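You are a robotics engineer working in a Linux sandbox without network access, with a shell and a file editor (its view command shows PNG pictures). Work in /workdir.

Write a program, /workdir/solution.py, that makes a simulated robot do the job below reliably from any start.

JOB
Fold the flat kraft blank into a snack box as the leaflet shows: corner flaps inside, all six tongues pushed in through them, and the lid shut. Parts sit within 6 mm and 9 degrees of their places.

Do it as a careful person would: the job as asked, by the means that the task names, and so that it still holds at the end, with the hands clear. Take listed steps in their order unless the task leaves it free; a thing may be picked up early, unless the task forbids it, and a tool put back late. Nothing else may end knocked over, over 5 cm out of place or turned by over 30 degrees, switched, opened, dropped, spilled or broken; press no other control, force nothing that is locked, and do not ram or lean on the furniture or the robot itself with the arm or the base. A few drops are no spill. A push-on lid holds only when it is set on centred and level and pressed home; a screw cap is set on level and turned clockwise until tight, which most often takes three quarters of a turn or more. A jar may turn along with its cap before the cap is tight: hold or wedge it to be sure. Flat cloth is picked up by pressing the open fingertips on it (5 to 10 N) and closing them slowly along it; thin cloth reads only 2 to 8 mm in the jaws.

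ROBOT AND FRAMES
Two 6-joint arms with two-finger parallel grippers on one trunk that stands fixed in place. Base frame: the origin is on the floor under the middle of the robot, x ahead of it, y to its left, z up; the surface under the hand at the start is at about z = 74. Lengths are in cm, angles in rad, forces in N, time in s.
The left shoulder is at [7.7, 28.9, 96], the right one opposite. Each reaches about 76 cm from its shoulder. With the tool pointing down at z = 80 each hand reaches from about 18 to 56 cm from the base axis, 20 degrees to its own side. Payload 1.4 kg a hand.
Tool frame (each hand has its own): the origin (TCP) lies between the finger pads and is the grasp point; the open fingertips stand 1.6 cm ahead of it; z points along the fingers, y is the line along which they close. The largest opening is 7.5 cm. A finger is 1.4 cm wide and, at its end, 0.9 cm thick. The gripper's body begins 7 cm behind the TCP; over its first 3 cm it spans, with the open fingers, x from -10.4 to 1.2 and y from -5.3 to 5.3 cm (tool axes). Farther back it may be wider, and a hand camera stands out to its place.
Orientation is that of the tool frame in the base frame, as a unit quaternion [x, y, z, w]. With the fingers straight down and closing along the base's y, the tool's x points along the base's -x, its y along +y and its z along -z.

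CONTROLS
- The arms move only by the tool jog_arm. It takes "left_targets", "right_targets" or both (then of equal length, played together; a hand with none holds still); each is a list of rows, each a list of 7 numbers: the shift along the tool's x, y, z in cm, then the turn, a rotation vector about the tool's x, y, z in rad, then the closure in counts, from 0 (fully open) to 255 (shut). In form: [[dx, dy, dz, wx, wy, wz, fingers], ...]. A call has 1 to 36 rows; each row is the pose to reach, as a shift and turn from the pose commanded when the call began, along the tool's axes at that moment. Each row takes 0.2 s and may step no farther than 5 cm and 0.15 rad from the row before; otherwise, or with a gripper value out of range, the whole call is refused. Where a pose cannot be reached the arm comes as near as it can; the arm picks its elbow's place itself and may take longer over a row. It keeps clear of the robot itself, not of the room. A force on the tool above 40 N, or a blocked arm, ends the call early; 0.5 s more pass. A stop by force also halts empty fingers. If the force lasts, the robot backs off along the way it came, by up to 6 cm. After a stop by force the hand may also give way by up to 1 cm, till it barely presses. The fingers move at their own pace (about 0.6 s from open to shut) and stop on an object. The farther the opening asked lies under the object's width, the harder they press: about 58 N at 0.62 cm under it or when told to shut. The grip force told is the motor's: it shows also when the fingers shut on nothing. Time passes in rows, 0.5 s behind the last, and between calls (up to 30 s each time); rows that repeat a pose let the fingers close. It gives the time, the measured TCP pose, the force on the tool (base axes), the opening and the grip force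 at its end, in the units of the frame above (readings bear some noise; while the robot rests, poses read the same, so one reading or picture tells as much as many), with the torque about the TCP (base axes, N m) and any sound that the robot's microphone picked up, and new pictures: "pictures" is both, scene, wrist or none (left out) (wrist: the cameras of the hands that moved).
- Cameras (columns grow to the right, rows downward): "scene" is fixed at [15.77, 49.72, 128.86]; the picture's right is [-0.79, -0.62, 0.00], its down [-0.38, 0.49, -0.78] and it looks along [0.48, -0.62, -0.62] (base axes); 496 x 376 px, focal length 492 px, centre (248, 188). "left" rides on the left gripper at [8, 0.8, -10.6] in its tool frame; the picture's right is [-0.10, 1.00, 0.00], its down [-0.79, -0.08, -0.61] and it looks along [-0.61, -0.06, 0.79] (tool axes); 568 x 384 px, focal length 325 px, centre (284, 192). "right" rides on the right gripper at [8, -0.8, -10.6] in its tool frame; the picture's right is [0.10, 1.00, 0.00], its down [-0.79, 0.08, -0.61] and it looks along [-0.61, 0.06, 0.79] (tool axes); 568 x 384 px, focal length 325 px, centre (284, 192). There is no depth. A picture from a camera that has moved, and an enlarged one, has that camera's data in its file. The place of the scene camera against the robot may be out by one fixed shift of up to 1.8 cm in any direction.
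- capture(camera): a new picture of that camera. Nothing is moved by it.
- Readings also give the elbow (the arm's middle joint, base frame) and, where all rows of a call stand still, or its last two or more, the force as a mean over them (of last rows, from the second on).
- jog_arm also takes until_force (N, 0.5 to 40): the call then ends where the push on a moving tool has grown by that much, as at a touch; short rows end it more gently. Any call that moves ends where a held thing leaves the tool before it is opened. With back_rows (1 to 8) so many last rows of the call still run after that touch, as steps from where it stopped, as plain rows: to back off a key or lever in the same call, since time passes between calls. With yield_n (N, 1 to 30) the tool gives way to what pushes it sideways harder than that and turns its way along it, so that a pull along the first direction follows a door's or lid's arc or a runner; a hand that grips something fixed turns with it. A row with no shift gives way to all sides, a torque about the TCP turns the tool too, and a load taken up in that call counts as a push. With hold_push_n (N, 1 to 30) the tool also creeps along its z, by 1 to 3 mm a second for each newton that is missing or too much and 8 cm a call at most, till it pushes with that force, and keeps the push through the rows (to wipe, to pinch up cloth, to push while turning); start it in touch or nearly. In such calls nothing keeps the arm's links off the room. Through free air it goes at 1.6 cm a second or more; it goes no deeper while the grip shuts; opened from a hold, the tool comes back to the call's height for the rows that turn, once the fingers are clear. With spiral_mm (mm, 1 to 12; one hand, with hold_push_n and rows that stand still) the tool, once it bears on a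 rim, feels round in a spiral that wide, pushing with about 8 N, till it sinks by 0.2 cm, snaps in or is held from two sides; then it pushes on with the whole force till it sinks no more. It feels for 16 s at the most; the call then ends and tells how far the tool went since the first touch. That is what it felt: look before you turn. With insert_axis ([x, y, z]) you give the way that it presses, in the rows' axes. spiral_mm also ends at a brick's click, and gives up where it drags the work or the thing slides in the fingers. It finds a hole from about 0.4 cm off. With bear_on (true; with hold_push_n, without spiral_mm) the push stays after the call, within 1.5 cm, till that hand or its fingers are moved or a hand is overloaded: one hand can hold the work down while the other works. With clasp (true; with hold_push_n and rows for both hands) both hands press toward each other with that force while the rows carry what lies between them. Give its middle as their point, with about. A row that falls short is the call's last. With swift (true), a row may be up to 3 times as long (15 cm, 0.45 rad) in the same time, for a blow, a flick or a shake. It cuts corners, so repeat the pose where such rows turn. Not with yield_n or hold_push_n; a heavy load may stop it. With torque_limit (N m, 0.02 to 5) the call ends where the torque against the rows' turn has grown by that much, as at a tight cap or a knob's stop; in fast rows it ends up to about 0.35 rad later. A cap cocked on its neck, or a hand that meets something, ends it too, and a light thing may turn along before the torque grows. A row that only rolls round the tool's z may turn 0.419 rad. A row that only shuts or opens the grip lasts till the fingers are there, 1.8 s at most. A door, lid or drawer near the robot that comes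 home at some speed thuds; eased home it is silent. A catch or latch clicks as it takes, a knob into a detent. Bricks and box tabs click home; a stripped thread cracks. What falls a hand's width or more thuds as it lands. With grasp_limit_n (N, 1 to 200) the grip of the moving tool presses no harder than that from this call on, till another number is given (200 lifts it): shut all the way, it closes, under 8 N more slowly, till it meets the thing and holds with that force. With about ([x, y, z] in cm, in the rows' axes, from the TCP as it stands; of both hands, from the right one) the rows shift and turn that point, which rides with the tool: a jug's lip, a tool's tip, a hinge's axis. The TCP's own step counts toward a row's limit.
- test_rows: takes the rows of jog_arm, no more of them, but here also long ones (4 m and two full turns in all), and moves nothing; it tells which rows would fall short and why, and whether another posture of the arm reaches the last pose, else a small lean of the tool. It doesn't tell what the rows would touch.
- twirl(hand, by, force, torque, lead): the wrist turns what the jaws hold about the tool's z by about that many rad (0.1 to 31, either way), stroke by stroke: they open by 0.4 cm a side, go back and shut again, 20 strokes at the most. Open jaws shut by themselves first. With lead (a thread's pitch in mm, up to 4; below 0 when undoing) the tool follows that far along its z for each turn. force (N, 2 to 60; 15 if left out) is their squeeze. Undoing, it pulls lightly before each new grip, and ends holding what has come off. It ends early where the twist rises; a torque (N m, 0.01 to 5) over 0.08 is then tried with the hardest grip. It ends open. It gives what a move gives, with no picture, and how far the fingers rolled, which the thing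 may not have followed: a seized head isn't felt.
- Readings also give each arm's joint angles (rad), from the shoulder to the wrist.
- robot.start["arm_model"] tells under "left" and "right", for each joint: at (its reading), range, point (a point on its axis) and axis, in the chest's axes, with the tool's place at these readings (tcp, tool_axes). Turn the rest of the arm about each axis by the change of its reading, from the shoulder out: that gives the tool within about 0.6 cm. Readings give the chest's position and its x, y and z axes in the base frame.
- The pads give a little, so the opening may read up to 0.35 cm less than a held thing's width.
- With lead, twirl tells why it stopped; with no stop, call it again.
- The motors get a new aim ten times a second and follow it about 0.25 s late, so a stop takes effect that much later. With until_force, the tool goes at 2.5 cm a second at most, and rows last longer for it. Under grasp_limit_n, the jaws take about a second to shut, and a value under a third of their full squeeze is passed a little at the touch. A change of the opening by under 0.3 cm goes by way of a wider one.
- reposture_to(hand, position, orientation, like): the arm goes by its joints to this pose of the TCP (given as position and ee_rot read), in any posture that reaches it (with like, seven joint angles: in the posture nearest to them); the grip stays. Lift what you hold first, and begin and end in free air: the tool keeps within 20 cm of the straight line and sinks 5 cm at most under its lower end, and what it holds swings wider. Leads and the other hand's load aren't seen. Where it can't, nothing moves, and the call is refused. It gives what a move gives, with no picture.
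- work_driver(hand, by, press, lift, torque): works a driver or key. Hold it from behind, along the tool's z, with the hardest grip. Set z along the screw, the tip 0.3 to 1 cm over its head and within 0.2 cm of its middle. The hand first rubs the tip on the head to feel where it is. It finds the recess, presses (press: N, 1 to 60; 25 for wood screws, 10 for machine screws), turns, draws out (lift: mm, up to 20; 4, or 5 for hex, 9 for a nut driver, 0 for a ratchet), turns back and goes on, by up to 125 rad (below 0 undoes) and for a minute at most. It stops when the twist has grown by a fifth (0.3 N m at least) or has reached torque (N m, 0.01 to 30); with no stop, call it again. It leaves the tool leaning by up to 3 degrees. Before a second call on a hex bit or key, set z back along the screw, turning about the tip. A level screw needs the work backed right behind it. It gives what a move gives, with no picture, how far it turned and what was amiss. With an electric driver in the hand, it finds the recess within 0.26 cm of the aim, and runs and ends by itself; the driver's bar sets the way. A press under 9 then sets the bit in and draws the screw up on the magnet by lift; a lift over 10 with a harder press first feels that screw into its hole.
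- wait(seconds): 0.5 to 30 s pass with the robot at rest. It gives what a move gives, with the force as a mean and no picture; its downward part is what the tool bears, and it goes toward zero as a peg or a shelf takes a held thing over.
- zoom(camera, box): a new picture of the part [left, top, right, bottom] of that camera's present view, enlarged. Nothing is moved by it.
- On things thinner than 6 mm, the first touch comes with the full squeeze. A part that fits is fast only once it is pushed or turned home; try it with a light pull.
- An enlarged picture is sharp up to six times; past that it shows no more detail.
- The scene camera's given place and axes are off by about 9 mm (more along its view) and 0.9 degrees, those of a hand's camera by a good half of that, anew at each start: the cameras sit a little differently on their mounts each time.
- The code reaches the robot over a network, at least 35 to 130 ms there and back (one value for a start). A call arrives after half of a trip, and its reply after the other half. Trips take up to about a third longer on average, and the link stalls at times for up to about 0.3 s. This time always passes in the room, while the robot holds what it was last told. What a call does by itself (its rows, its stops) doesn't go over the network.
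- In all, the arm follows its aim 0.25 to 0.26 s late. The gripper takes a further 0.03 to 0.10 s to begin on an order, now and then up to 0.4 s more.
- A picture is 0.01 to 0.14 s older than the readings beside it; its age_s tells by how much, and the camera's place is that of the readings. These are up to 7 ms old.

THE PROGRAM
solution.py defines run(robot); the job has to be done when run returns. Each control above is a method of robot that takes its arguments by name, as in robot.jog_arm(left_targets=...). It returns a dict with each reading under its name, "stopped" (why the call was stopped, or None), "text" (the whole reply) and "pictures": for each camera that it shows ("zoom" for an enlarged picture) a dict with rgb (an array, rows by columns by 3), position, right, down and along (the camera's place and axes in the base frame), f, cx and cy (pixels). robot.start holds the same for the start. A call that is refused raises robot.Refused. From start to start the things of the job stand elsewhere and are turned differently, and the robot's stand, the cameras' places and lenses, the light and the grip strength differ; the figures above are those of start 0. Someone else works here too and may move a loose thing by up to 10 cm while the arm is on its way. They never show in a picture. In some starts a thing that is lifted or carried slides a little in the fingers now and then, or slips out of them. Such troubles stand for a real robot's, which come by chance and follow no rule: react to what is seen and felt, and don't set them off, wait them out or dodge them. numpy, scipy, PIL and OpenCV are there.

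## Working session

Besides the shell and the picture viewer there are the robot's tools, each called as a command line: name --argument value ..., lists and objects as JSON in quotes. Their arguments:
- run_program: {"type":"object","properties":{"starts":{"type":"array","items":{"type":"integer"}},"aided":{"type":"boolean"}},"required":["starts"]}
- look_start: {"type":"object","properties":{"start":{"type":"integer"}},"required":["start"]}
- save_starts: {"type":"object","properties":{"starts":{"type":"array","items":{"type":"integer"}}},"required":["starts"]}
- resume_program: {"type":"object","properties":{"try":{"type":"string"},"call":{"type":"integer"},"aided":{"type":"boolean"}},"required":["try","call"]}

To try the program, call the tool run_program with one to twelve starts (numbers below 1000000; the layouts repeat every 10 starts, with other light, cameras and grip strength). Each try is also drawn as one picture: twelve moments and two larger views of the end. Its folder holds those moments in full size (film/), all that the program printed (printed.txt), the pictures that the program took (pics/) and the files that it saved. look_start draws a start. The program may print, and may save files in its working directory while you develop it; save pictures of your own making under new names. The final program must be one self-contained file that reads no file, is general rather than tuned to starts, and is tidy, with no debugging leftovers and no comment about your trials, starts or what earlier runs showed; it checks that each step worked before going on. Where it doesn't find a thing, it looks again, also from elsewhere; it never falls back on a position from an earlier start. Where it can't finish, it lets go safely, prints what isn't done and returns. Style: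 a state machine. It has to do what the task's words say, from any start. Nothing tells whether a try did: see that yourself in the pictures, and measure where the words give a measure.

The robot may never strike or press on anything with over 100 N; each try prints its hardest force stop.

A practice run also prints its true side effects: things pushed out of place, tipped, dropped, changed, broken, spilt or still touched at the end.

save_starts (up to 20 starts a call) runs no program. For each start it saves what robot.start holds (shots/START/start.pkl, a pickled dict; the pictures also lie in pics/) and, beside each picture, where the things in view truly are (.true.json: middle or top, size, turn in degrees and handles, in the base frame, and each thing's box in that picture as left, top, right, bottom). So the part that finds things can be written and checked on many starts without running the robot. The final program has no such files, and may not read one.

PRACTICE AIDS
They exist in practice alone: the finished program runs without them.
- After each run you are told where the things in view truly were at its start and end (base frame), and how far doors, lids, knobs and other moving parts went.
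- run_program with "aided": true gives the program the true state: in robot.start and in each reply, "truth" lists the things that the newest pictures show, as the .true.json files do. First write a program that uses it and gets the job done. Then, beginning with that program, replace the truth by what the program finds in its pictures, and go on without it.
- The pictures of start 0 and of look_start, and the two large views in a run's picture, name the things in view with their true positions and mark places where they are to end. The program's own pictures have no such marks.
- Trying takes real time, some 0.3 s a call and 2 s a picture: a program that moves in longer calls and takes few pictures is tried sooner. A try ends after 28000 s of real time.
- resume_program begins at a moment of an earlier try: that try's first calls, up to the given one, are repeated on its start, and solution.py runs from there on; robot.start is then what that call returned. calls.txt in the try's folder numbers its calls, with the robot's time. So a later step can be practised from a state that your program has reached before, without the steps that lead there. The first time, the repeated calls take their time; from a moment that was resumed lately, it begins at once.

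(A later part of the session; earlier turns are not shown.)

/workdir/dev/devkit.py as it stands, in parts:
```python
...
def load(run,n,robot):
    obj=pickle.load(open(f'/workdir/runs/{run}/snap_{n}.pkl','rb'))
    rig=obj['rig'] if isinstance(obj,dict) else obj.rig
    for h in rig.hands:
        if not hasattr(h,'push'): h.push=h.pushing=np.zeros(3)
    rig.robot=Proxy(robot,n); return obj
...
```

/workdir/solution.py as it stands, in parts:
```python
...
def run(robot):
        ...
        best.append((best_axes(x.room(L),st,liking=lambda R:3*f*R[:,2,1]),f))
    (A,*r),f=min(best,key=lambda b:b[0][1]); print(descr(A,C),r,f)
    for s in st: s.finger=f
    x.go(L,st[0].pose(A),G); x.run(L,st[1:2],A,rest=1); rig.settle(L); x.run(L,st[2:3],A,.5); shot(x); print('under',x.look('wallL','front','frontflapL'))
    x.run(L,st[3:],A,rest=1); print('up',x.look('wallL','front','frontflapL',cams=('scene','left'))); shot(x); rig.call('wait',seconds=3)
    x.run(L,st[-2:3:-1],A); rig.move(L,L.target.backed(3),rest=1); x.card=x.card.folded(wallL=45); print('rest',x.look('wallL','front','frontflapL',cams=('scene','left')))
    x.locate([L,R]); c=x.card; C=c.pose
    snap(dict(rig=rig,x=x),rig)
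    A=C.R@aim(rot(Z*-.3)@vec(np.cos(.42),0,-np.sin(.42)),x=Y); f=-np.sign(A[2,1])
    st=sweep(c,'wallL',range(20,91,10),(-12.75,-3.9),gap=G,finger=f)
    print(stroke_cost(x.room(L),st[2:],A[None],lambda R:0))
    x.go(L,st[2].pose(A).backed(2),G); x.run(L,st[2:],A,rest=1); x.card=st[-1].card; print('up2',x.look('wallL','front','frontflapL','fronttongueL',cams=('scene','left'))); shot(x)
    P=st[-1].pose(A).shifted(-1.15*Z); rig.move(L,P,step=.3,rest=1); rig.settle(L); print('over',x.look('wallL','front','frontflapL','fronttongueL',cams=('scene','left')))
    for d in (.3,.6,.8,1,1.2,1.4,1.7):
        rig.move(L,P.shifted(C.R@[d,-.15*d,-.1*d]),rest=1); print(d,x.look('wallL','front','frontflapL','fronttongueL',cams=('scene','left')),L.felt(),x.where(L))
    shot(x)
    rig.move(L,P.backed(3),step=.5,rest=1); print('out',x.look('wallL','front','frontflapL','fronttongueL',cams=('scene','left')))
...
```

```bash
cd /workdir; cat src/d_vision.py src/e_motion.py src/f_calib.py
```

```text
from c_card import *  # DEV

# ---------------------------------------------------------------- seeing

DARK = 80  # Nothing but the robot is darker than this.


def stated_pose(picture):
    u, _, v = np.linalg.svd(np.c_[picture["right"], picture["down"], picture["along"]])
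    return Pose(picture["position"], u @ v)


class View:
    """A picture and the pose of its camera."""

    def __init__(self, picture, pose):
        self.rgb, self.pose, self.prior = picture["rgb"], pose, pose
        self.f, self.centre = picture["f"], vec(picture["cx"], picture["cy"]) - 0.5
        self.size = vec(*self.rgb.shape[1::-1])
        self.tone = np.log(self.rgb.astype("f4") + 12)

    def project(self, points):
        """Pixels, and the points in the camera's axes."""
        seen = (points - self.pose.p) @ self.pose.R
        return self.centre + self.f * seen[..., :2] / np.maximum(seen[..., 2:], 1), seen

    def inside(self, pixels, seen, border=3):
        return np.all((pixels > border) & (pixels < self.size - 1 - border), -1) & (seen[..., 2] > 2)

    def lines(self, card):
        """Of the card's edge points that face this camera: number, place, pixel, direction, place in the camera."""
        points, ways = card.edge_points()
        index = np.flatnonzero(~card.hides(self.pose.p, points))
        pixels, seen = self.project(points[index])
        along = self.project(points[index] + 0.05 * ways[index])[0] - pixels
        return index, points[index], pixels, along / (np.linalg.norm(along, axis=1)[:, None] + 1e-9), seen

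    def read(self, image, pixels):
        return cv2.remap(image, pixels[..., 0].astype("f4"), pixels[..., 1].astype("f4"),
                         cv2.INTER_LINEAR, borderMode=cv2.BORDER_REPLICATE)

    def edge_field(self, blur):
        """The direction of the edges at each pixel, as the cosine and sine of twice its angle."""
        smooth = cv2.GaussianBlur(self.tone, (0, 0), 1.2)
        gx, gy = cv2.Sobel(smooth, cv2.CV_32F, 1, 0) / 8, cv2.Sobel(smooth, cv2.CV_32F, 0, 1) / 8
        xx, yy, xy = (gx * gx).sum(2), (gy * gy).sum(2), (gx * gy).sum(2)
        field = np.stack([yy - xx, -2 * xy], -1) / (xx + yy + 2e-4)[..., None]
        field[cv2.dilate((self.rgb.max(2) < DARK).astype("u1"), np.ones((5, 5))) > 0] = 0
        return cv2.GaussianBlur(field, (0, 0), blur) - cv2.GaussianBlur(field, (0, 0), 5 * blur)

    def align(self, card, reach=60):
        """Turn and shift the camera so that the card's lines lie roughly on those of the picture."""
        half = reach // 2
        field = cv2.resize(self.edge_field(1.5), None, fx=0.5, fy=0.5, interpolation=cv2.INTER_AREA)
        shape, field = field.shape, np.pad(field, ((half, half), (half, half), (0, 0)))
        _, _, pixels, along, seen = self.lines(card)
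        angle, best = np.arctan2(along[:, 1], along[:, 0]), (-np.inf,)
        for roll in np.radians(np.arange(-7.5, 7.6, 1.5)):
            for scale in (0.94, 0.97, 1, 1.03, 1.06):
                moved = (pixels - self.centre) @ rot(Z * roll)[:2, :2].T * scale + self.centre
                ok = self.inside(moved, seen)
                cells, twice = (moved[ok] / 2).astype(int), 2 * (angle[ok] + roll)
                stencil = np.zeros(shape, "f4")
                np.add.at(stencil, (cells[:, 1], cells[:, 0]), np.c_[np.cos(twice), np.sin(twice)])
                _, score, _, (u, v) = cv2.minMaxLoc(cv2.matchTemplate(field, stencil, cv2.TM_CCORR))
                best = max(best, (score, roll, scale, 2 * (u - half), 2 * (v - half)))
        _, roll, scale, du, dv = best
        self.pose = self.pose @ Pose(R=rot(vec(dv / self.f, -du / self.f, -roll)))
        self.pose = self.pose.backed(np.median(seen[:, 2]) * (1 / scale - 1))

    def match(self, card, reach):
        """Look across each line of the card for the picture's edge, within reach pixels."""
        lines = self.lines(card)
        index, points, pixels, along, seen = (item[self.inside(lines[2], lines[4])] for item in lines)
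        if not len(index):
            return None
        across, steps = np.c_[-along[:, 1], along[:, 0]], np.arange(-reach - 4, reach + 4.01, 0.5)
        rays = pixels[:, None] + steps[:, None] * across[:, None]
        profile = sum(self.read(self.tone, rays + k * along[:, None]) for k in (-1.5, 0, 1.5)) / 3
        dark = maximum_filter1d(profile.max(2) < np.log(DARK + 12), 9, axis=1)
        step = 2 * np.linalg.norm(gaussian_filter1d(profile, 1.6, axis=1, order=1), axis=2)
        groove = 12 * gaussian_filter1d(profile.mean(2), 2.4, axis=1, order=2)
        strength = np.where((EDGE_KIND[index] == RIM)[:, None], step, groove)
        before, at, after, steps = strength[:, :-2], strength[:, 1:-1], strength[:, 2:], steps[1:-1]
        peak = (at > before) & (at >= after) & (at > 0.008) & ~dark[:, 1:-1] & (np.abs(steps) <= reach)
        trust = np.where(peak, at / (np.abs(at) + 0.03), 0)
        pick = np.arange(len(index)), (trust * np.exp(-0.85 * (steps / reach) ** 2)).argmax(1)
        bend = np.minimum(before[pick] - 2 * at[pick] + after[pick], -1e-9)
        offset = steps[pick[1]] + 0.5 * np.clip(0.5 * (before[pick] - after[pick]) / bend, -0.5, 0.5)
        slope = np.c_[across, -(across * seen[:, :2]).sum(1) / seen[:, 2]] * self.f / seen[:, 2:]
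        return dict(index=index, points=points, slope=slope @ self.pose.R.T, offset=offset, trust=trust[pick],
                    open=~dark[:, dark.shape[1] // 2], scale=self.f / seen[:, 2])


class Fit:
    """Fits the card's pose and creases, and the cameras' poses, to the edges in some views.

    Each is held to its first value within a spread: cm and degrees for poses, degrees for creases."""

    def __init__(self, card, views, pose_spread, crease_spread, view_spread, reaches=(10, 7, 5, 3, 3, 2)):
        self.prior, self.card, self.views = card, card, views
        in_radians = vec(1, 1, 1, *np.radians([1, 1, 1]))
        spread = np.r_[vec(*pose_spread) * in_radians, np.radians([crease_spread.get(n, 0) for n in NAMES]),
                       np.tile(vec(*view_spread) * in_radians, len(views))]
        self.weight = 1 / np.maximum(spread, 1e-5) ** 2
        for reach in reaches:
            self.step(reach)
        self.matches = [view.match(self.card, 2) for view in views]

    def drift(self):
        def apart(now, then):
            return np.r_[now.p - then.p, rotvec(now.R @ then.R.T)]
        return np.concatenate([apart(self.card.pose, self.prior.pose),
                               np.radians([self.card.angles[n] - self.prior.angles[n] for n in NAMES])]
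                              + [apart(view.pose, view.prior) for view in self.views])

    def step(self, reach):
        card, first = self.card, 6 + len(NAMES)
        pivots, axes = (np.array([card.creases[name][k] for name in NAMES]) for k in (0, 1))
        blocks = [np.zeros((0, len(self.weight) + 3))]
        for k, view in enumerate(self.views):
            found = view.match(card, reach)
            if found is None:
                continue
            slope, points = found["slope"], found["points"]
            rows = np.zeros((len(slope), len(self.weight)))
            rows[:, :6] = np.c_[slope, np.cross(points - card.pose.p, slope)]
            rows[:, 6:first] = ((np.cross(points, slope) @ axes.T - slope @ np.cross(axes, pivots).T)
                                * MOVED_BY[EDGE_PART[found["index"]]])
            rows[:, first + 6 * k:first + 6 * k + 6] = -np.c_[slope, np.cross(points - view.pose.p, slope)]
            noise = np.hypot(max(0.35 * reach, 0.6), 0.025 * found["scale"])
            blocks.append(np.c_[rows, found["offset"], found["trust"], noise])
        table = np.vstack(blocks)
        rows, (offset, trust, noise) = table[:, :-3], table[:, -3:].T
        drift, change = self.drift(), np.zeros(len(self.weight))
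        for _ in range(5):
            weight = 0.25 * trust / (noise ** 2 + 2 * (offset - rows @ change) ** 2)
            self.information = rows.T @ (rows * weight[:, None]) + np.diag(self.weight)
            change = np.linalg.solve(self.information, rows.T @ (weight * offset) - self.weight * drift)
        self.card = Card(Pose(card.pose.p + change[:3], rot(change[3:6]) @ card.pose.R),
                         {n: card.angles[n] + np.degrees(d) for n, d in zip(NAMES, change[6:first])})
        for view, d in zip(self.views, change[first:].reshape(-1, 6)):
            view.pose = Pose(view.pose.p + d[:3], rot(d[3:]) @ view.pose.R)

    def support(self, names=NAMES):
        """How many of the edge points of these parts lie on an edge, and how many are in open view."""
        hits = shown = 0
        for found in filter(None, self.matches):
            mine = np.isin(EDGE_PART[found["index"]], [NAMES.index(name) for name in names]) & found["open"]
            hits += np.sum(mine & (found["trust"] > 0) & (np.abs(found["offset"]) < 0.8 + 0.03 * found["scale"]))
            shown += np.sum(mine)
        return int(hits), int(shown)
from d_vision import *  # DEV

# ---------------------------------------------------------------- moving

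SHUT, OPEN, WIDEST = 0.0, 7.5, 7.5
FRICTION = vec(2, 5.5, 3.5, 4.5, 3.5, 3.3) / 1000  # How far each joint trails its command, in rad.
STIFFNESS = vec(80, 80, 80, 10, 10, 10) * 100  # Of each joint, in N cm a rad.


class Trouble(Exception):
    """A step did not go as planned."""


class Hand:
    """One arm: its model, what it was last told and what it last read."""

    def __init__(self, name, reply):
        self.name, self.model = name, ArmModel(1 if name == "left" else -1)
        self.read(reply)
        self.resync()
        self.gap = OPEN

    def read(self, reply):
        self.reading = Pose(reply[self.name + "_position"],
                            Rotation.from_quat(reply[self.name + "_ee_rot"]).as_matrix())
        q = np.delete(vec(*reply[self.name + "_joint angles"]), 2)
        pose, points, axes = self.model.forward(q)
        tcp = pose.backed(TIP).p
        slopes = np.cross(axes, tcp - points).T
        self.q = q + slopes.T @ np.linalg.solve(slopes @ slopes.T + 100 * np.eye(3), self.reading.p - tcp)
        self.opening, self.force = reply[self.name + "_opening"], vec(*reply[self.name + "_force"])

    def resync(self):
        self.sent, self.goal, self.trim = self.reading, self.q, np.zeros(6)
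        self.push = self.pushing = np.zeros(3)

    @property
    def pose(self):
        return self.model.true_pose(self.q)

    @property
    def target(self):
        return self.model.true_pose(self.goal)

    def joints_for(self, pose):
        q = self.model.joints_for(pose)
        if q is None:
            raise Trouble(f"the {self.name} hand cannot reach {pose.p.round(1)}")
        return q

    def row(self, q, gap):
        """Take the next aim, led by what friction holds back. Gives the TCP's pose and the closure."""
        moving = np.clip(np.abs(q - self.goal) / FRICTION, 0, 1)
        self.trim = self.trim + moving * (np.sign(q - self.goal) * FRICTION - self.trim)
        self.goal, self.gap = q, gap
        self.pushing = self.pushing + np.clip(self.push - self.pushing, -1.5, 1.5)
        lead = self.trim + self.levers(q) @ self.pushing / STIFFNESS
        return self.model.forward(q + lead)[0].backed(TIP), 255 * (1 - gap / WIDEST)

    def levers(self, q):
        pose, points, axes = self.model.forward(q)
        return np.cross(axes, pose.p - points)

    def felt(self):
        """The force with which the fingertips push, from how far the joints trail their command."""
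        behind = self.model.inverse(self.sent.backed(-TIP).p, self.sent.R) - self.trim - self.q
        return np.linalg.lstsq(self.levers(self.q), STIFFNESS * behind, rcond=None)[0]

    def line(self, poses, step=1.0, gap=None):
        """Joint angles and openings along straight lines through the poses."""
        track, last = [], self.target
        for pose in poses:
            shift, angle = last.gap(pose)
            count = max(1, int(np.ceil(max(shift / step, angle / min(0.11, 0.1 * step)))))
            track += [self.joints_for(last.toward(pose, (k + 1) / count)) for k in range(count)]
            last = pose
        return [(q, self.gap if gap is None else gap) for q in track]

    def swing(self, joints, gap=None):
        """Joint angles and openings along straight lines in joint space."""
        whole, start = [], self.goal
        for end in joints:
            count = 1
            while True:
                track = [start + (end - start) * k / count for k in range(count + 1)]
                poses = [self.model.forward(q)[0] for q in track]
                worst = max(max(shift / 3.2, angle / 0.125) for shift, angle in map(Pose.gap, poses, poses[1:]))
                if worst <= 1:
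                    break
                count = max(count + 1, int(count * worst))
            whole, start = whole + track[1:] + [end], end
        return [(q, self.gap if gap is None else gap) for q in whole]


class Rig:
    """The robot with its two hands and three cameras."""

    def __init__(self, robot):
        self.robot = robot
        self.left, self.right = self.hands = Hand("left", robot.start), Hand("right", robot.start)
        self.sounds = []
        for hand in self.hands:
            hand.model.mount = hand.reading.backed(-TIP).inv() @ stated_pose(robot.start["pictures"][hand.name])

    def other(self, hand):
        return self.right if hand is self.left else self.left

    def call(self, control, **arguments):
        reply = getattr(self.robot, control)(**arguments)
        if "left_position" in reply:
            for hand in self.hands:
                hand.read(reply)
        return reply

    def play(self, tracks, rest=0, **options):
        """Run the hands along their tracks together. A shorter track waits at its end."""
        count = max(map(len, tracks.values())) + rest
        for first in range(0, count, 36):
            targets = {}
            for hand, track in tracks.items():
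                back, rows = hand.sent.inv(), []
                for k in range(first, min(first + 36, count)):
                    hand.sent, closure = hand.row(*track[min(k, len(track) - 1)])
                    shift = back @ hand.sent
                    rows.append([*map(float, shift.p), *map(float, rotvec(shift.R)), int(round(closure))])
                targets[hand.name + "_targets"] = rows
            reply = self.call("jog_arm", **targets, **options)
            if reply["stopped"] or "out of reach" in reply["text"]:
                for hand in tracks:
                    hand.resync()
                raise Trouble(f"a move ended early: {reply['stopped'] or reply['text']}")
        return reply

    def move(self, hand, *poses, step=1.0, gap=None, rest=0):
        return self.play({hand: hand.line(poses, step, gap)}, rest)

    def swing(self, hand, pose, gap=None, rest=0):
        return self.play({hand: hand.swing([hand.joints_for(pose)], gap)}, rest)

    def grip(self, hand, gap, **options):
        return self.play({hand: [(hand.goal, gap)]}, 1, **options)

    def press(self, hand, force):
        """Let a hand that touches something push on it with this force from now on."""
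        hand.push = np.array(force, float)
        self.play({hand: [(hand.goal, hand.gap)]}, int(np.abs(hand.push - hand.pushing).max() / 1.5))

    def settle(self, hand, within=0.08, tries=3):
        """Lead the command until the hand has come to its goal."""
        for _ in range(tries):
            if np.linalg.norm(hand.target.p - hand.pose.p) < within:
                break
            hand.trim = np.clip(hand.trim + 0.9 * (hand.goal - hand.q), -0.03, 0.03)
            self.play({hand: [(hand.goal, hand.gap)]})

    def picture(self, camera, box=None):
        if box is None:
            return self.call("capture", camera=camera)["pictures"][camera]
        return self.call("zoom", camera=camera, box=[int(edge) for edge in box])["pictures"]["zoom"]

    def view(self, hand, box=None):
        return View(self.picture(hand.name, box), hand.model.camera(hand.q))
from e_motion import *  # DEV

# ---------------------------------------------------------------- calibration

STILL = (0, 0, 0, 0, 0, 0)
FINGER_MARK = vec(0.55, 0.1, -0.1)  # The middle of a fingertip's outline, from the inner edge of its end.


def find_fingertip(view, guess):
    """The pixel in the middle of the last 3 mm of the dark finger whose tip is near the guess."""
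    grey = cv2.GaussianBlur(view.rgb.max(2).astype("f4"), (0, 0), 1.0)
    threshold = (np.percentile(grey, 3) + np.percentile(grey, 70)) / 2
    count, labels, stats, _ = cv2.connectedComponentsWithStats((grey < min(threshold, 110)).astype("u1"))
    low = [k for k in range(1, count) if stats[k, 1] + stats[k, 3] == len(grey) and stats[k, 1] > 0]
    if not low:
        return None
    v, u = np.nonzero(labels == max(low, key=lambda k: stats[k, 4]))
    end = v < v.min() + 0.2 * view.f / guess[2]
    return vec(u[end].mean(), v[end].mean())


class Calibration:
    """Gathers what the hand cameras saw of the still blank and of their own fingers, and fits the arm models."""

    def __init__(self, hands, card):
        self.hands, self.card = hands, card
        self.sights, self.marks = [], []

    def add_sight(self, hand, view, first):
        if first:
            view.align(self.card)
        view.prior = view.pose
        fit = Fit(self.card, [view], STILL, {}, (1, 1, 1, 3, 3, 3), (14, 10, 7, 5, 3, 3, 2, 2))
        hits, shown = fit.support()
        if hits < max(200, 0.65 * shown):
            return False
        self.sights.append((self.hands.index(hand), hand.q, self.card.pose.inv() @ view.pose))
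        self.solve()
        return True

    def solve(self):
        size = len(CAL_MEAN)
        for _ in range(3):
            rows = [np.c_[np.diag(1 / np.tile(CAL_SPREAD, 2)), np.zeros((2 * size, 3))],
                    np.c_[np.zeros((3, 2 * size)), np.eye(3) / 100]]
            misses = [(CAL_MEAN - hand.model.cal) / CAL_SPREAD for hand in self.hands] + [np.zeros(3)]
            for k, q, seen in self.sights:
                model, seen = self.hands[k].model, self.card.pose @ seen
                camera, slopes = model.camera(q), np.zeros((6, 2 * size + 3))
                slopes[:, k * size:(k + 1) * size] = model.camera_slopes(q)
                slopes[:, -3:] = -np.c_[np.eye(6)[:, :2], np.r_[np.cross(Z, seen.p - self.card.pose.p), Z]]
                weigh = np.block([[np.eye(3) / 0.07, -skew(18 * seen.R[:, 2]) / 0.07],
                                  [np.zeros((3, 3)), np.eye(3) / 0.0025]])
                rows.append(weigh @ slopes)
                misses.append(weigh @ np.r_[seen.p - camera.p, rotvec(seen.R @ camera.R.T)])
            for k, point, ray in self.marks:
                camera = self.hands[k].model.camera_in_hand()
                arm = point - camera.p
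                seen = arm @ camera.R
                weigh = np.c_[np.eye(2), -seen[:2] / seen[2]] @ camera.R.T / 0.015
                slopes = np.zeros((2, 2 * size + 3))
                slopes[:, k * size + MOUNT.start:k * size + MOUNT.stop] = weigh @ np.c_[-np.eye(3), skew(arm)]
                rows.append(slopes)
                misses.append((ray * seen[2] - seen[:2]) / 0.015)
            change = np.linalg.lstsq(np.vstack(rows), np.concatenate(misses), rcond=None)[0]
            for k, hand in enumerate(self.hands):
                hand.model.cal += change[k * size:(k + 1) * size]
            pose = self.card.pose
            self.card = self.card.moved(Pose(pose.p + (*change[-3:-1], 0), rot(Z * change[-1]) @ pose.R))
        self.misses = misses[3:]
```

```bash
cd /workdir; cat src/g_plan.py dev/xp.py dev/devkit.py dev/viz.py dev/dry.py
```

```text
from f_calib import *  # DEV

# ---------------------------------------------------------------- keeping clear

TIP_HALF, TIP_THICK, TIP_LENGTH = 0.7, 0.55, 1.3
# The steps of a finger behind its tip: least x, most x, thickness, and from where to where along z.
FINGER_STEPS = ((-3.3, 0.7, 0.7, -3.0, -TIP_LENGTH), (-4.8, 0.7, 1.45, -4.7, -3.0),
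                (-7.8, 0.8, 2.2, -6.4, -4.7), (-10.4, 1.0, 2.7, -8.1, -6.4))
# The body, the motor, the camera's bar and the camera: least x, most x, half width, and from where to where along z.
BODY_BLOCKS = ((-10.4, 1.2, 5.3, -11.6, -8.1), (-7.5, -1.3, 3.1, -18.0, -11.6),
               (-1.3, 7.0, 1.5, -14.5, -11.5), (6.2, 10.8, 2.9, -15.8, -11.4))
GRID_LOW, GRID_STEP, GRID_SIZE = vec(-15, 0, -22), 0.2, (150, 55, 130)
ARM_RADII = vec(3.6, 3.6, 4.6, 4, 4, 4, 4, 5, 4.5, 4.5, 4.5)
BENCH = vec(13, 90)  # The front and the top of what the arms stand on.


def wanted_room(z):
    """The clearance that a part of the hand should have, by its place along the fingers."""
    return 0.3 + 0.09 * np.abs(z)


class HandShape:
    """The hand at one opening, but for its fingertips: a table of distances, and points on its surface."""

    known = {}

    @classmethod
    def of(cls, gap):
        gap = round(2 * gap) / 2
        if gap not in cls.known:
            cls.known[gap] = cls(gap)
        return cls.known[gap]

    def __init__(self, gap):
        boxes = [((x0, gap / 2, z0), (x1, gap / 2 + t, z1)) for x0, x1, t, z0, z1 in FINGER_STEPS]
        boxes += [((x0, -half, z0), (x1, half, z1)) for x0, x1, half, z0, z1 in BODY_BLOCKS]
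        axes = np.ix_(*(GRID_LOW[k] + GRID_STEP * (np.arange(GRID_SIZE[k], dtype="f4") + 0.5) for k in range(3)))
        distance, skin, corners = np.inf, [], []
        for low, high in boxes:
            x, y, z = (np.maximum(low[k] - axes[k], axes[k] - high[k]) for k in range(3))
            outside = np.sqrt(np.maximum(x, 0) ** 2 + np.maximum(y, 0) ** 2 + np.maximum(z, 0) ** 2)
            distance = np.minimum(distance, outside + np.minimum(np.maximum(np.maximum(x, y), z), 0))
            grid = np.stack(np.meshgrid(*(np.linspace(a, b, int((b - a) / 1.6) + 2) for a, b in zip(low, high))), -1)
            ends = ((grid == low) | (grid == high)).sum(-1)
            skin.append(grid[ends > 0])
            corners.append(grid[ends == 3])
        self.lack = (wanted_room(axes[2]) - distance).astype("f4").ravel()
        skin.append([(0, gap / 2 + 0.3, 0)])
        self.skin, self.corners = (np.unique(np.vstack([np.vstack(v), np.vstack(v) * (1, -1, 1)]), axis=0)
                                   for v in (skin, corners))

    def shortfall(self, p, R, points):
        """For each hand pose, by how much the nearest of the points is too near."""
        local = (points[None] - p[:, None]).astype("f4") @ R.astype("f4")
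        local[..., 1] = np.abs(local[..., 1])
        cells = np.clip((local - GRID_LOW.astype("f4")) / GRID_STEP, 0, np.array(GRID_SIZE, "f4") - 1).astype("i4")
        return self.lack[(cells[..., 0] * GRID_SIZE[1] + cells[..., 1]) * GRID_SIZE[2] + cells[..., 2]].max(1)


def arm_spheres(model, q, p, R):
    """The middles of spheres that cover the arm from its wrist to its shoulder."""
    angles = q - JOINT_SQUARE
    swing, shoulder, pitch = -model.side * angles[:, :1], angles[:, 1:2], angles[:, 1:4].sum(1)[:, None]
    out = np.cos(swing) * X + np.sin(swing) * Y
    wrist, start = p + R @ WRIST_IN_HAND, vec(6, 30 * model.side, 96) + 2 * out
    elbow = start + UPPER_ARM * (np.sin(shoulder) * out + np.cos(shoulder) * Z)
    knuckle = wrist + WRIST_DROP * (np.sin(pitch) * out + np.cos(pitch) * Z)
    return np.stack([wrist, wrist + 6 * (np.cos(pitch) * out - np.sin(pitch) * Z)]
                    + [knuckle + (elbow - knuckle) * k / 5 for k in range(6)]
                    + [elbow + (start - elbow) * k / 4 for k in (1, 2, 3)], 1)


def spread_card():
    """Points over all panels, each with the distance from the fingertips within which it counts."""
    rows = []
    for name in PANELS:
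        x0, x1, y0, y1 = PARTS[name][3]
        nx, ny = 4 * int((x1 - x0) / 1.4 + 1), 4 * int((y1 - y0) / 1.4 + 1)
        for i in range(nx + 1):
            for j in range(ny + 1):
                level = (i % 2 + j % 2 == 0) + (i % 4 + j % 4 == 0) + (i in (0, nx) or j in (0, ny))
                rows.append((NAMES.index(name), x0 + (x1 - x0) * i / nx, y0 + (y1 - y0) * j / ny, 0,
                             (4.5, 9, 99, 99)[level]))
    rows = np.array(rows)
    return rows[:, 0].astype(int), rows[:, 1:4], rows[:, 4]


SKIN_PART, SKIN_POINT, SKIN_RANGE = spread_card()


def card_skin(card, near, without=()):
    R = np.array([card.frames[name].R for name in NAMES])[SKIN_PART]
    points = np.einsum("nij,nj->ni", R, SKIN_POINT) + np.array([card.frames[name].p for name in NAMES])[SKIN_PART]
    wanted = ~np.isin(SKIN_PART, [NAMES.index(name) for name in without])
    return points[wanted & (np.linalg.norm(points - near, axis=1) < SKIN_RANGE)]


class Room:
    """What one hand has to keep clear of, besides the card: the table, standing things and the other arm."""

    def __init__(self, hand, things, other=None, other_q=None, other_gap=0):
        self.model, self.things, self.spheres = hand.model, things, np.full((len(ARM_RADII), 3), 999.0)
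        if other is not None:
            pose = other.model.true_pose(other_q)
            self.things = np.vstack([things, pose @ HandShape.of(other_gap).skin])
            self.spheres = arm_spheres(other.model, other_q[None], pose.p[None], pose.R[None])[0]

    def joints(self, p, R):
        back = self.model.foot().inv()
        return self.model.inverse(back @ p, back.R @ R) - self.model.cal[ZEROS]

    def shortfall(self, q, p, R, gap, points):
        """For each pose, by how much the hand or arm comes too near to anything, in cm."""
        shape, middle = HandShape.of(gap), p.mean(0)
        points = np.vstack([points, self.things])
        points = points[np.linalg.norm(points - middle, axis=1) < 32 + np.ptp(p, axis=0).max()]
        heights = p[:, 2:] + R[:, 2] @ shape.corners.T - TABLE
        arm = arm_spheres(self.model, q, p, R)
        body = np.concatenate([arm, (p[:, None] + (R @ [(-4.4, -7.5, -1.5, 8.5), (0,) * 4,
                                                        (-14, -9, -9, -13.5)]).transpose(0, 2, 1))], 1)
        radii = np.r_[ARM_RADII, 3.5, 5.5, 5.5, 3]
        between = np.linalg.norm(body[:, :, None] - self.spheres, axis=3) - radii[:, None] - ARM_RADII
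        near = np.linalg.norm(arm[:, :5, None] - points[::5], axis=3).min(2) - ARM_RADII[:5]
        bench = np.linalg.norm(np.maximum(body[..., ::2] - BENCH, 0), axis=2) - radii
        return np.max([shape.shortfall(p, R, points), (wanted_room(shape.corners[:, 2]) - heights).max(1),
                       3 * (2 - bench.min(1)), 10 * (-1.2 - q[:, 3]),
                       2 - between.min((1, 2)), 2 - near.min(1), (2 + TABLE + ARM_RADII - arm[..., 2]).max(1)], 0)


class Touch:
    """A station of a stroke: the card as it then is, and where the fingertips are to be.

    With a normal, the tips stand on the plane through the point. `finger` picks one finger of an open hand.
    The tool's axes are those of the stroke, turned by `ride`."""

    def __init__(self, card, point, normal=None, gap=SHUT, finger=0, back=0.0, ride=np.eye(3), without=()):
        self.card, self.point, self.normal, self.ride = card, point, normal, ride
        self.gap, self.finger, self.back, self.without = gap, finger, back, without

    def place(self, axes):
        R = self.ride @ axes
        p = self.point - R[..., 2] * self.back - R[..., 1] * self.finger * (self.gap + TIP_THICK) / 2
        if self.normal is not None:
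            half = vec(TIP_HALF, TIP_THICK / 2 if self.finger else TIP_THICK + self.gap / 2, 0)
            p = p + (np.abs(self.normal @ R) @ half)[..., None] * self.normal
        return p, R

    def pose(self, axes):
        return Pose(*self.place(axes))


def spread_axes():
    """Tool axes spread over all the ways in which a hand may be held."""
    count = 230
    height = np.linspace(-0.998, 0.25, count)
    around = 2.39996 * np.arange(count)
    ways = np.c_[np.sqrt(1 - height ** 2) * np.cos(around), np.sqrt(1 - height ** 2) * np.sin(around), height]
    return np.array([aim(way, x=(-1, 0.01, 0.02)) @ turn(Z, roll) for way in ways for roll in range(0, 360, 20)])


ALL_AXES = spread_axes()
PINCH_AXES = np.array([turn(Z, angle) @ aim(X, y=way) for angle in range(0, 360, 5) for way in (Z, -Z)])


def stroke_cost(room, touches, R, liking):
    """The cost of a stroke with each of the tool axes R, and its worst shortfall of clearance."""
    cost, worst = np.zeros(len(R)) + liking(R), np.full(len(R), -np.inf)
    places = [touch.place(R) for touch in touches]
    joints = [room.joints(*place) for place in places]
    spare = np.min([np.minimum(q - JOINT_LOW, JOINT_HIGH - q).min(1) for q in joints], 0)
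    stretch = np.min([q[:, 2] for q in joints], 0)
    cost += np.where(spare > 0.07, 3 * np.maximum(0.25 - spare, 0) + np.maximum(0.7 - stretch, 0), np.inf)
    for k in np.argsort([min(k % 3, 1) for k in range(len(touches))], kind="stable"):
        live = np.flatnonzero(cost + 3 * np.maximum(worst, 0) < np.min(cost) + 8)
        worst[np.setdiff1d(np.arange(len(R)), live)] = np.inf
        if len(live):
            touch = touches[k]
            lack = room.shortfall(joints[k][live], places[k][0][live], places[k][1][live], touch.gap,
                                  card_skin(touch.card, touch.point, touch.without))
            worst[live] = np.maximum(worst[live], lack)
    return cost + 3 * np.maximum(worst, 0) + 0.3 * np.maximum(worst, -1), worst


def best_axes(room, touches, liking=lambda R: 0, choices=ALL_AXES, refine=True):
    """The tool axes with which a stroke is best made, its cost and its worst shortfall of clearance."""
    random = np.random.default_rng(0)
    for spread in (0.12, 0.05, 0) if refine else (0,):
        cost, worst = stroke_cost(room, touches, choices, liking)
        order = np.argsort(cost)[:5]
        best = choices[order[0]], cost[order[0]], worst[order[0]]
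        wobble = Rotation.from_rotvec(random.normal(0, spread, (30, 3)) * (np.arange(30) > 0)[:, None]).as_matrix()
        choices = (wobble[:, None] @ choices[order]).reshape(-1, 3, 3)
    return best


def find_way(room, start, end, gap, card):
    """Joint angles from which to which the arm swings to get from start to end without touching anything."""
    model, random = room.model, np.random.default_rng(0)

    def lack(joints):
        poses = [model.true_pose(q) for q in joints]
        p, R = np.array([pose.p for pose in poses]), np.array([pose.R for pose in poses])
        points = card_skin(card, p[p[:, 2].argmin()])
        tips = p[:, None] + R[:, None, :, 1] * vec(-0.5, 0.5)[:, None] * gap
        near = np.linalg.norm(tips[:, :, None] - points, axis=3).min((1, 2))
        return np.max([room.shortfall(np.array(joints), p, R, gap, points), 1.8 - near, TABLE + 1.5 - p[:, 2]], 0)

    def free(a, b):
        count = int(np.abs(nodes[a] - nodes[b]) @ LEVERS / 1.5) + 2
        joints = nodes[a] + np.linspace(0, 1, count)[:, None] * (nodes[b] - nodes[a])
        allowed = np.max([ends[k] - np.abs(joints - nodes[k]) @ LEVERS / 12 for k in (0, 1)], 0)
        return np.all(lack(joints) < np.maximum(allowed, 0) + 0.15)

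    nodes, ends = [start, end], lack([start, end]) + 0.2
    for attempt in range(6):
        for _ in range(30):
            near = model.true_pose(nodes[random.integers(2)])
            reach = random.uniform(2, 9 + 4 * attempt)
            pose = near.backed(reach * random.uniform()).shifted(reach * (random.uniform() * Z + random.normal(0, 0.2, 3)))
            q = model.joints_for(Pose(pose.p, rot(random.normal(0, 0.02 * reach, 3)) @ pose.R), 0.08)
            if q is not None and lack([q])[0] < 0:
                nodes.append(q)
        lengths = np.abs(np.array(nodes)[:, None] - nodes) @ LEVERS + 3
        if attempt == 0:
            verdicts = {}
        for pair, verdict in verdicts.items():
            lengths[pair] *= verdict
        for _ in range(150):
            before = dijkstra(lengths, indices=0, return_predecessors=True)[1]
            if before[1] < 0:
                break
            way = [1]
            while way[0]:
                way.insert(0, before[way[0]])
            for a, b in zip(way, way[1:]):
                if (a, b) not in verdicts:
                    verdicts[a, b] = verdicts[b, a] = free(a, b)
                if not verdicts[a, b]:
                    lengths[a, b] = lengths[b, a] = 0
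                    break
            else:
                return [nodes[k] for k in way[1:]]
    return None


LEVERS = vec(40, 35, 30, 22, 18, 9)  # About how far the hand moves with each joint, in cm a rad.
"""Experiment helpers."""
from viz import *
NONE=np.zeros((0,3))
def collar(x,y):
    a=np.linspace(0,6.28,60); return np.array([(x+7.7*np.cos(t),y+7.7*np.sin(t),z) for t in a for z in (75.5,77.4)])
class X_:
    def __init__(s,rig,card,things=NONE): s.rig,s.card,s.things=rig,card,things; s.L,s.R=rig.hands
    def room(s,h,q=None,gap=None):
        o=s.rig.other(h); return Room(h,s.things,o,o.goal if q is None else q,o.gap if gap is None else gap)
    def plan(s,h,touches,room=None,**kw):
        r=best_axes(room or s.room(h),touches,**kw); print('  plan',h.name,descr(touches[0].ride@r[0],s.card.pose),'cost %.2f lack %.2f'%r[1:]); return r[0]
    def go(s,h,pose,gap=SHUT):
        w=find_way(s.room(h),h.goal,h.joints_for(pose),max(gap,h.gap),s.card)
        if w is None: raise Trouble('no way')
        s.rig.play({h:h.swing(w,gap)})
    def run(s,h,touches,A,step=1.,rest=0):
        tr=[]; g=h.goal
        for t in touches:
            tr+=h.line([t.pose(A)],step,t.gap); h.goal=tr[-1][0]
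        h.goal=g
        return s.rig.play({h:tr},rest)
    def look(s,*names,cams=('scene',),update=True):
        n=s.rig.robot.n+1
        for c in cams: s.rig.picture(c)
        t=s.rig.robot.fresh(n); b=s.rig.robot.box
        if update: s.card=s.card.folded(**t)
        return ' '.join(f'{k}={t.get(k,"?")}' for k in names)+(f" box={b[0]['centre']} {b[0]['yaw']} t{b[0]['tilt']}" if b and b[1]>=n else '')
    def locate(s,cams,spread=5):
        vs=[s.rig.view(h) for h in cams]
        f=Fit(s.card,vs,(.5,.5,.02,.05,.05,3),{n:spread for n in PANELS},(.03,.03,.03,.1,.1,.1)); s.card=f.card
        print('  locate',f.card.pose.p,np.degrees(rotvec(f.card.pose.R)),f.support(),{n:round(float(a),1) for n,a in f.card.angles.items() if abs(a)>15})
        for k,v in enumerate(vs): save(f'loc_{s.rig.robot.n}_{k}.png',draw(v,f.card,1.5))
    def where(s,h): return s.card.pose.inv()@h.pose.p
    def show(s,name,eyes=((-45,-10,30),)):
        sheet([render(s.card,[(h.pose,h.gap) for h in s.rig.hands],e) for e in eyes],len(eyes),name)
def sweep(card,name,angles,point,side=-1,**kw):
    out=[]
    for a in angles:
        c=card.folded(**{name:a}); F=c.frames[name]; out.append(Touch(c,F@(*point,.05*side),side*F.R[:,2],**kw))
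    return out
def carry(card,name,angles,point,**kw):
    out=[]
    for a in angles:
        c=card.folded(**{name:a}); F=c.frames[name]; out.append(Touch(c,F@(*point,0),ride=F.R,without=(name,),**kw))
    return out
class FakeRobot:
    """Follows commands exactly; for dry runs."""
    Refused=RuntimeError
    def __init__(s): s.start={}; s.hands=None; s.fake=True
    def bind(s,rig):
        s.rig=rig; s.P={h.name:h.sent for h in rig.hands}; s.g={h.name:h.gap for h in rig.hands}; s.frames=[]
    def reply(s):
        r=dict(stopped=None,text='',pictures={})
        for h in s.rig.hands:
            n=h.name; P=s.P[n]; T=P.backed(-TIP); q=h.model.inverse(T.p,T.R)
            r.update({n+'_position':P.p,n+'_ee_rot':Rotation.from_matrix(P.R).as_quat(),n+'_joint angles':np.insert(q,2,0),n+'_opening':s.g[n],n+'_force':np.zeros(3)})
        return r
    def jog_arm(s,**k):
        for n in ('left','right'):
            rows=k.get(n+'_targets')
            if rows: r=rows[-1]; s.P[n]=s.P[n]@Pose(r[:3],rot(np.array(r[3:6]))); s.g[n]=7.5*(1-r[6]/255)
        return s.reply()
    def wait(s,**k): return s.reply()
    def capture(s,camera,**k): return dict(stopped=None,text='',pictures={camera:None,'zoom':None})
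    zoom=capture
def start(run,n,robot):
    o=load(run,n,robot)
    if isinstance(robot,FakeRobot): robot.bind(o['rig']); X_.fake=True; X_.locate=lambda *a,**k:None
    return o
X_.fake=False; SHOTS=[]
def shot(x,eye=(-45,-10,30)):
    if X_.fake: SHOTS.append(render(x.card,[(h.pose,h.gap) for h in x.rig.hands],eye))
"""Development helpers: logging proxy, snapshots for resume_program, overlays."""
import sys,os,pickle,glob,time
sys.path.insert(0,'/workdir/src')
import numpy as np, cv2
np.set_printoptions(precision=2,suppress=True,linewidth=220)
TN={'kraft snack box front wall':'front','kraft snack box back wall':'back','kraft snack box lid':'lid','kraft snack box lid lip':'lip'}
for s,n in (('left','L'),('right','R')):
    for a,b in (('wall','wall'),('front corner flap','frontflap'),('back corner flap','backflap'),('lid skirt','skirt'),('lid corner flap','lidflap'),('front tongue','fronttongue'),('back tongue','backtongue'),('lid tongue','lidtongue')):
        TN[f'kraft snack box {s} {a}']=b+n
class Proxy:
    def __init__(s,robot,n=0):
        s.r=robot; s.start=robot.start; s.Refused=robot.Refused; s.n=n; s.truth={}; s.box=None; s.note(robot.start)
    def note(s,r):
        for t in r.get('truth',[]) or []:
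            if t['name'] in TN: s.truth[TN[t['name']]]=(t['now'],s.n)
            elif t['name']=='kraft snack box': s.box=(t,s.n)
    def __getattr__(s,k):
        def f(**kw):
            r=getattr(s.r,k)(**kw); s.n+=1; s.note(r)
            if k not in('capture','zoom','test_rows'):
                ex=[l for l in r['text'].split('\n') if l and not l.startswith(('left_','right_','time_s','chest','left joints','right joints'))]
                if r['stopped'] or ex: print('  NOTE',s.n,r['stopped'],ex)
            return r
        return f
    def __getstate__(s): return {'n':s.n}
    def __setstate__(s,d): s.__dict__.update(d)
    def fresh(s,since):
        return {k:v for k,(v,n) in s.truth.items() if n>=since}
def snap(obj,rig,name=''):
    pickle.dump(obj,open(f'snap_{rig.robot.n}.pkl','wb')); print(f'SNAP {os.path.basename(os.getcwd())} call {rig.robot.n} {name}')
def load(run,n,robot):
    obj=pickle.load(open(f'/workdir/runs/{run}/snap_{n}.pkl','rb'))
    rig=obj['rig'] if isinstance(obj,dict) else obj.rig
    for h in rig.hands:
        if not hasattr(h,'push'): h.push=h.pushing=np.zeros(3)
    rig.robot=Proxy(robot,n); return obj
def draw(view,card,scale=1.0):
    from c_card import EDGE_KIND
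    im=cv2.resize(view.rgb,None,fx=scale,fy=scale,interpolation=cv2.INTER_CUBIC)
    idx,_,px,_,seen=view.lines(card)
    for i,u,ok in zip(idx,px,view.inside(px,seen,0)):
        u=(u+.5)*scale-.5
        if ok: cv2.circle(im,(int(u[0]*16),int(u[1]*16)),12,[(255,0,0),(0,0,255),(0,160,0)][EDGE_KIND[i]],-1,cv2.LINE_AA,4)
    return im
def save(name,im): cv2.imwrite(name,im[...,::-1])
def tr(rig,*names,cams=('scene',)):
    n=rig.robot.n+1
    for c in cams: rig.picture(c)
    t=rig.robot.fresh(n)
    b=rig.robot.box
    return ' '.join(f'{k}={t.get(k,"?")}' for k in names)+(f" box={b[0]['centre']} {b[0]['yaw']} t{b[0]['tilt']}" if b and b[1]>=n else '')
"""Tiny painter's-algorithm renderer of the planned scene."""
from devkit import *
from g_plan import *
def boxfaces(low,high,P):
    c=np.array([[(low,high)[i][0],(low,high)[j][1],(low,high)[k][2]] for i in (0,1) for j in (0,1) for k in (0,1)],float); c=P@c
    return [c[list(f)] for f in ((0,1,3,2),(4,5,7,6),(0,1,5,4),(2,3,7,6),(0,2,6,4),(1,3,7,5))]
def handfaces(P,gap):
    out=[]
    for s in (-1,1):
        for x0,x1,t,z0,z1 in FINGER_STEPS+((-.7,.7,.55,-1.3,0),): out+=boxfaces((x0,s*gap/2,z0),(x1,s*(gap/2+t),z1),P)
    for x0,x1,h,z0,z1 in BODY_BLOCKS: out+=boxfaces((x0,-h,z0),(x1,h,z1),P)
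    return out
def render(card,hands,eye,at=None,size=(420,340),f=620,extra=()):
    at=card.pose.p+[0,0,5] if at is None else at; eye=at+np.array(eye,float)
    R=aim(at-eye,y=-Z+1e-3*X); W,H=size
    im=np.full((H,W,3),255,np.uint8); zb=np.full((H,W),1e9); ids=np.zeros((H,W),int)
    faces=[(card.corners(n),(225,200,160)) for n in PANELS]+[(card.frames[n]@np.c_[o,np.full(len(o),s)],(250,120,60)) for n,o in TONGUES.items() for s in (-.03,.03)]+[(card.frames[n]@np.c_[o,np.full(len(o),s)],(90,60,30)) for n,o in HOLES.items() for s in (-.03,.03)]
    for k,(P,g) in enumerate(hands): faces+=[(fc,[(110,140,230),(120,200,120),(200,120,200)][k%3]) for fc in handfaces(P,g)]
    faces+=list(extra)
    v,u=np.mgrid[:H,:W]; rays=np.stack([(u-W/2)/f,(v-H/2)/f,np.ones((H,W))],-1)
    for i,(c,col) in enumerate(faces):
        c=(c-eye)@R
        if c[:,2].min()<1: continue
        n=np.cross(c[1]-c[0],c[2]-c[1]); 
        if np.linalg.norm(n)<1e-9: continue
        n=unit(n); m=np.zeros((H,W),np.uint8); cv2.fillPoly(m,[np.round((c[:,:2]/c[:,2:]*f+[W/2,H/2])*16).astype(np.int32)],1,shift=4); m=m>0
        d=(c[0]@n)/(rays[m]@n+1e-12); ok=(d<zb[m])&(d>0); idx=tuple(a[ok] for a in np.nonzero(m))
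        zb[idx]=d[ok]; ids[idx]=i+1; im[idx]=np.array(col)*(.55+.45*abs(n@unit([.3,-.5,.8])))
    e=(ids!=np.roll(ids,1,0))|(ids!=np.roll(ids,1,1)); im[e]=im[e]//2
    return im
def sheet(ims,cols,name='/tmp/v.png'):
    ims=list(ims)+[np.full_like(ims[0],255)]*(-len(ims)%cols)
    save(name,np.vstack([np.hstack(ims[i:i+cols]) for i in range(0,len(ims),cols)]))
def descr(R,C=None):
    R=R if C is None else C.R.T@R
    z=R[:,2]; return 'az%.0f el%.0f x%s'%(np.degrees(np.arctan2(z[1],z[0])),np.degrees(np.arcsin(-z[2])),R[:,0].round(1))
class FakeHand:
    def __init__(s,name): s.name=name; s.model=ArmModel(1 if name=='left' else -1)
import sys,os,runpy,traceback
sys.path.insert(0,'/workdir/dev'); os.makedirs('/tmp/dry',exist_ok=True); os.chdir('/tmp/dry')
import xp
try: runpy.run_path('/workdir/solution.py')['run'](xp.FakeRobot())
except Exception: traceback.print_exc(limit=-3)
if xp.SHOTS: xp.sheet(xp.SHOTS,3)
```

View /workdir/start0/pics/000_scene.png

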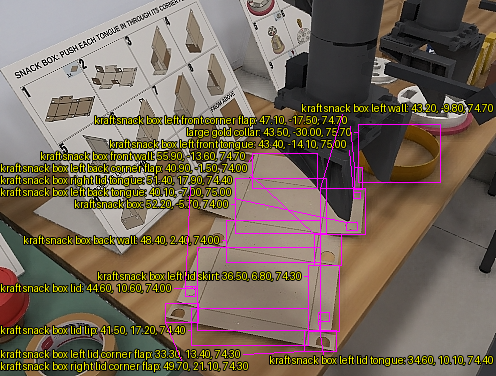

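```bash
cd /workdir; sed -i 's/A=C.R@aim(rot(Z\*-.3)@vec(np.cos(.42),0,-np.sin(.42)),x=Y); f=-np.sign(A\[2,1\])/A=C.R@aim(rot(Z*-.55)@vec(np.cos(.55),0,-np.sin(.55)),x=Y); f=-np.sign(A[2,1])/' solution.py; python3 dev/dry.py; python3 -c "
import json;d=json.load(open('shots/0/pics/000_scene.true.json'));print(json.dumps(d)[:2500])"; ls shots/0/pics pics
```

```text
  plan right az90 el86 x[-1. -0. -0.] cost -1.30 lack -1.66
pinched front=? frontflapL=? wallL=?
az-10 el48 x[0.3 1.  0.1] [np.float64(-1.341568735389175), np.float64(0.19900041818618774)] -1
under wallL=? front=? frontflapL=?
up wallL=? front=? frontflapL=?
rest wallL=? front=? frontflapL=?
SNAP dry call 267 
(array([inf]), array([inf]))
up2 wallL=? front=? frontflapL=? fronttongueL=?
over wallL=? front=? frontflapL=? fronttongueL=?
0.3 wallL=? front=? frontflapL=? fronttongueL=? [-1.57  1.34  1.39] [-6.1  -3.96  5.75]
0.6 wallL=? front=? frontflapL=? fronttongueL=? [-1.62  1.37  1.45] [-5.81 -3.98  5.68]
0.8 wallL=? front=? frontflapL=? fronttongueL=? [-1.62  1.37  1.45] [-5.62 -4.01  5.65]
1 wallL=? front=? frontflapL=? fronttongueL=? [-1.62  1.37  1.45] [-5.42 -4.03  5.62]
1.2 wallL=? front=? frontflapL=? fronttongueL=? [-1.62  1.36  1.45] [-5.22 -4.05  5.6 ]
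1.4 wallL=? front=? frontflapL=? fronttongueL=? [-1.63  1.36  1.45] [-5.03 -4.08  5.57]
1.7 wallL=? front=? frontflapL=? fronttongueL=? [-1.63  1.36  1.45] [-4.73 -4.12  5.54]
out wallL=? front=? frontflapL=? fronttongueL=?
free wallL=? front=? frontflapL=? fronttongueL=?
SNAP dry call 303 
{"time_s": 0.0, "things": [{"name": "kraft snack box", "centre": [52.2, -5.7, 74.0], "size": [13.8, 11.4, 0.1], "yaw": 25.0, "tilt": 0, "foot_top_z": [74.0, 74.1], "box": [235, 178, 326, 233]}, {"name": "kraft snack box left front tongue", "centre": [43.4, -14.1, 75.0], "moves": "turns", "axis": [0.42, -0.91, 0.0], "pivot": [42.7, -14.4, 75.2], "now": -0.0, "shut_open": [65.0, 0.0], "box": [353, 192, 360, 198]}, {"name": "large gold collar", "centre": [43.5, -30.0, 75.7], "size": [15.3, 15.3, 3.4], "yaw": -90.0, "tilt": 0, "foot_top_z": [74.0, 77.4], "box": [358, 124, 440, 182]}, {"name": "kraft snack box left lid tongue", "centre": [34.6, 10.1, 74.4], "moves": "turns", "axis": [0.42, -0.91, 0.0], "pivot": [34.1, 9.9, 74.5], "now": -0.0, "shut_open": [36.0, 0.0], "box": [318, 312, 329, 321]}, {"name": "kraft snack box left lid corner flap", "centre": [33.3, 13.4, 74.3], "handles": [[32.4, 12.6, 74.3]], "moves": "turns", "axis": [-0.41, 0.89, 0.21], "pivot": [34.7, 14.2, 74.4], "now": -0.0, "shut_open": [90.0, 0.0], "box": [304, 330, 336, 351]}, {"name": "kraft snack box left front corner flap", "centre": [47.1, -17.5, 74.7], "handles": [[45.9, -19.4, 74.9]], "moves": "turns", "axis": [-0.41, 0.89, -0.21], "pivot": [49.8, -16.5, 74.7], "now": -0.0, "shut_open": [90.0, 0.0], "box": [354, 167, 362, 189]}, {"name": "kraft snack box left back tongue", "centre": [40.1, -7.0, 75.0], "moves": "turns", "axis": [0.42, -0.91, 0.0], "pivot": [39.4, -7.3, 75.2], "now": -0.0, "shut_open": [65.0, 0.0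], "box": [346, 222, 357, 230]}, {"name": "kraft snack box left wall", "centre": [43.2, -9.8, 74.7], "moves": "turns", "axis": [-0.42, 0.91, 0.0], "pivot": [45.9, -8.6, 74.0], "now": 12.0, "shut_open": [90.0, 0.0], "box": [320, 188, 365, 234]}, {"name": "kraft snack box left lid skirt", "centre": [36.5, 6.8, 74.3], "moves": "turns", "axis": [-0.42, 0.91, 0.0], "pivot": [37.7, 7.6, 74.0], "now": 12.0, "shut_open": [90.0, 0.0], "box": [308, 265, 339, 331]}, {"name": "kraft snack box lid lip", "centre": [41.5, 17.2, 74.4], "moves": "turns", "axis": [0.91, 0.42, 0.0], "pivot": [42.1, 16.0, 74.0], "now": 12.0, "shut_open": [90.0, 0.0], "box": [191, 308, 308, 345]}, {"name": "kraft snack box lid", "centre": [44.6, 10.6, 74.0], "moves": "turns", "axis": [0.91, 0.42, 0.0], "pivot": [47.1, 5.3, 74.0], "now": -0.0, "shut_open": [90.0, 0.0], "box": [197, 247, 320, 330]}, {"name": "kraft snack box left back corner flap", "centre": [40.9, -1.5, 74.0], "handles": [[40.4, -2.5, 74.0]], "mov
pics:

shots/0/pics:
000_left.json
000_left.png
000_left.true.json
000_right.json
000_right.png
000_right.true.json
000_scene.json
000_scene.png
000_scene.true.json
```

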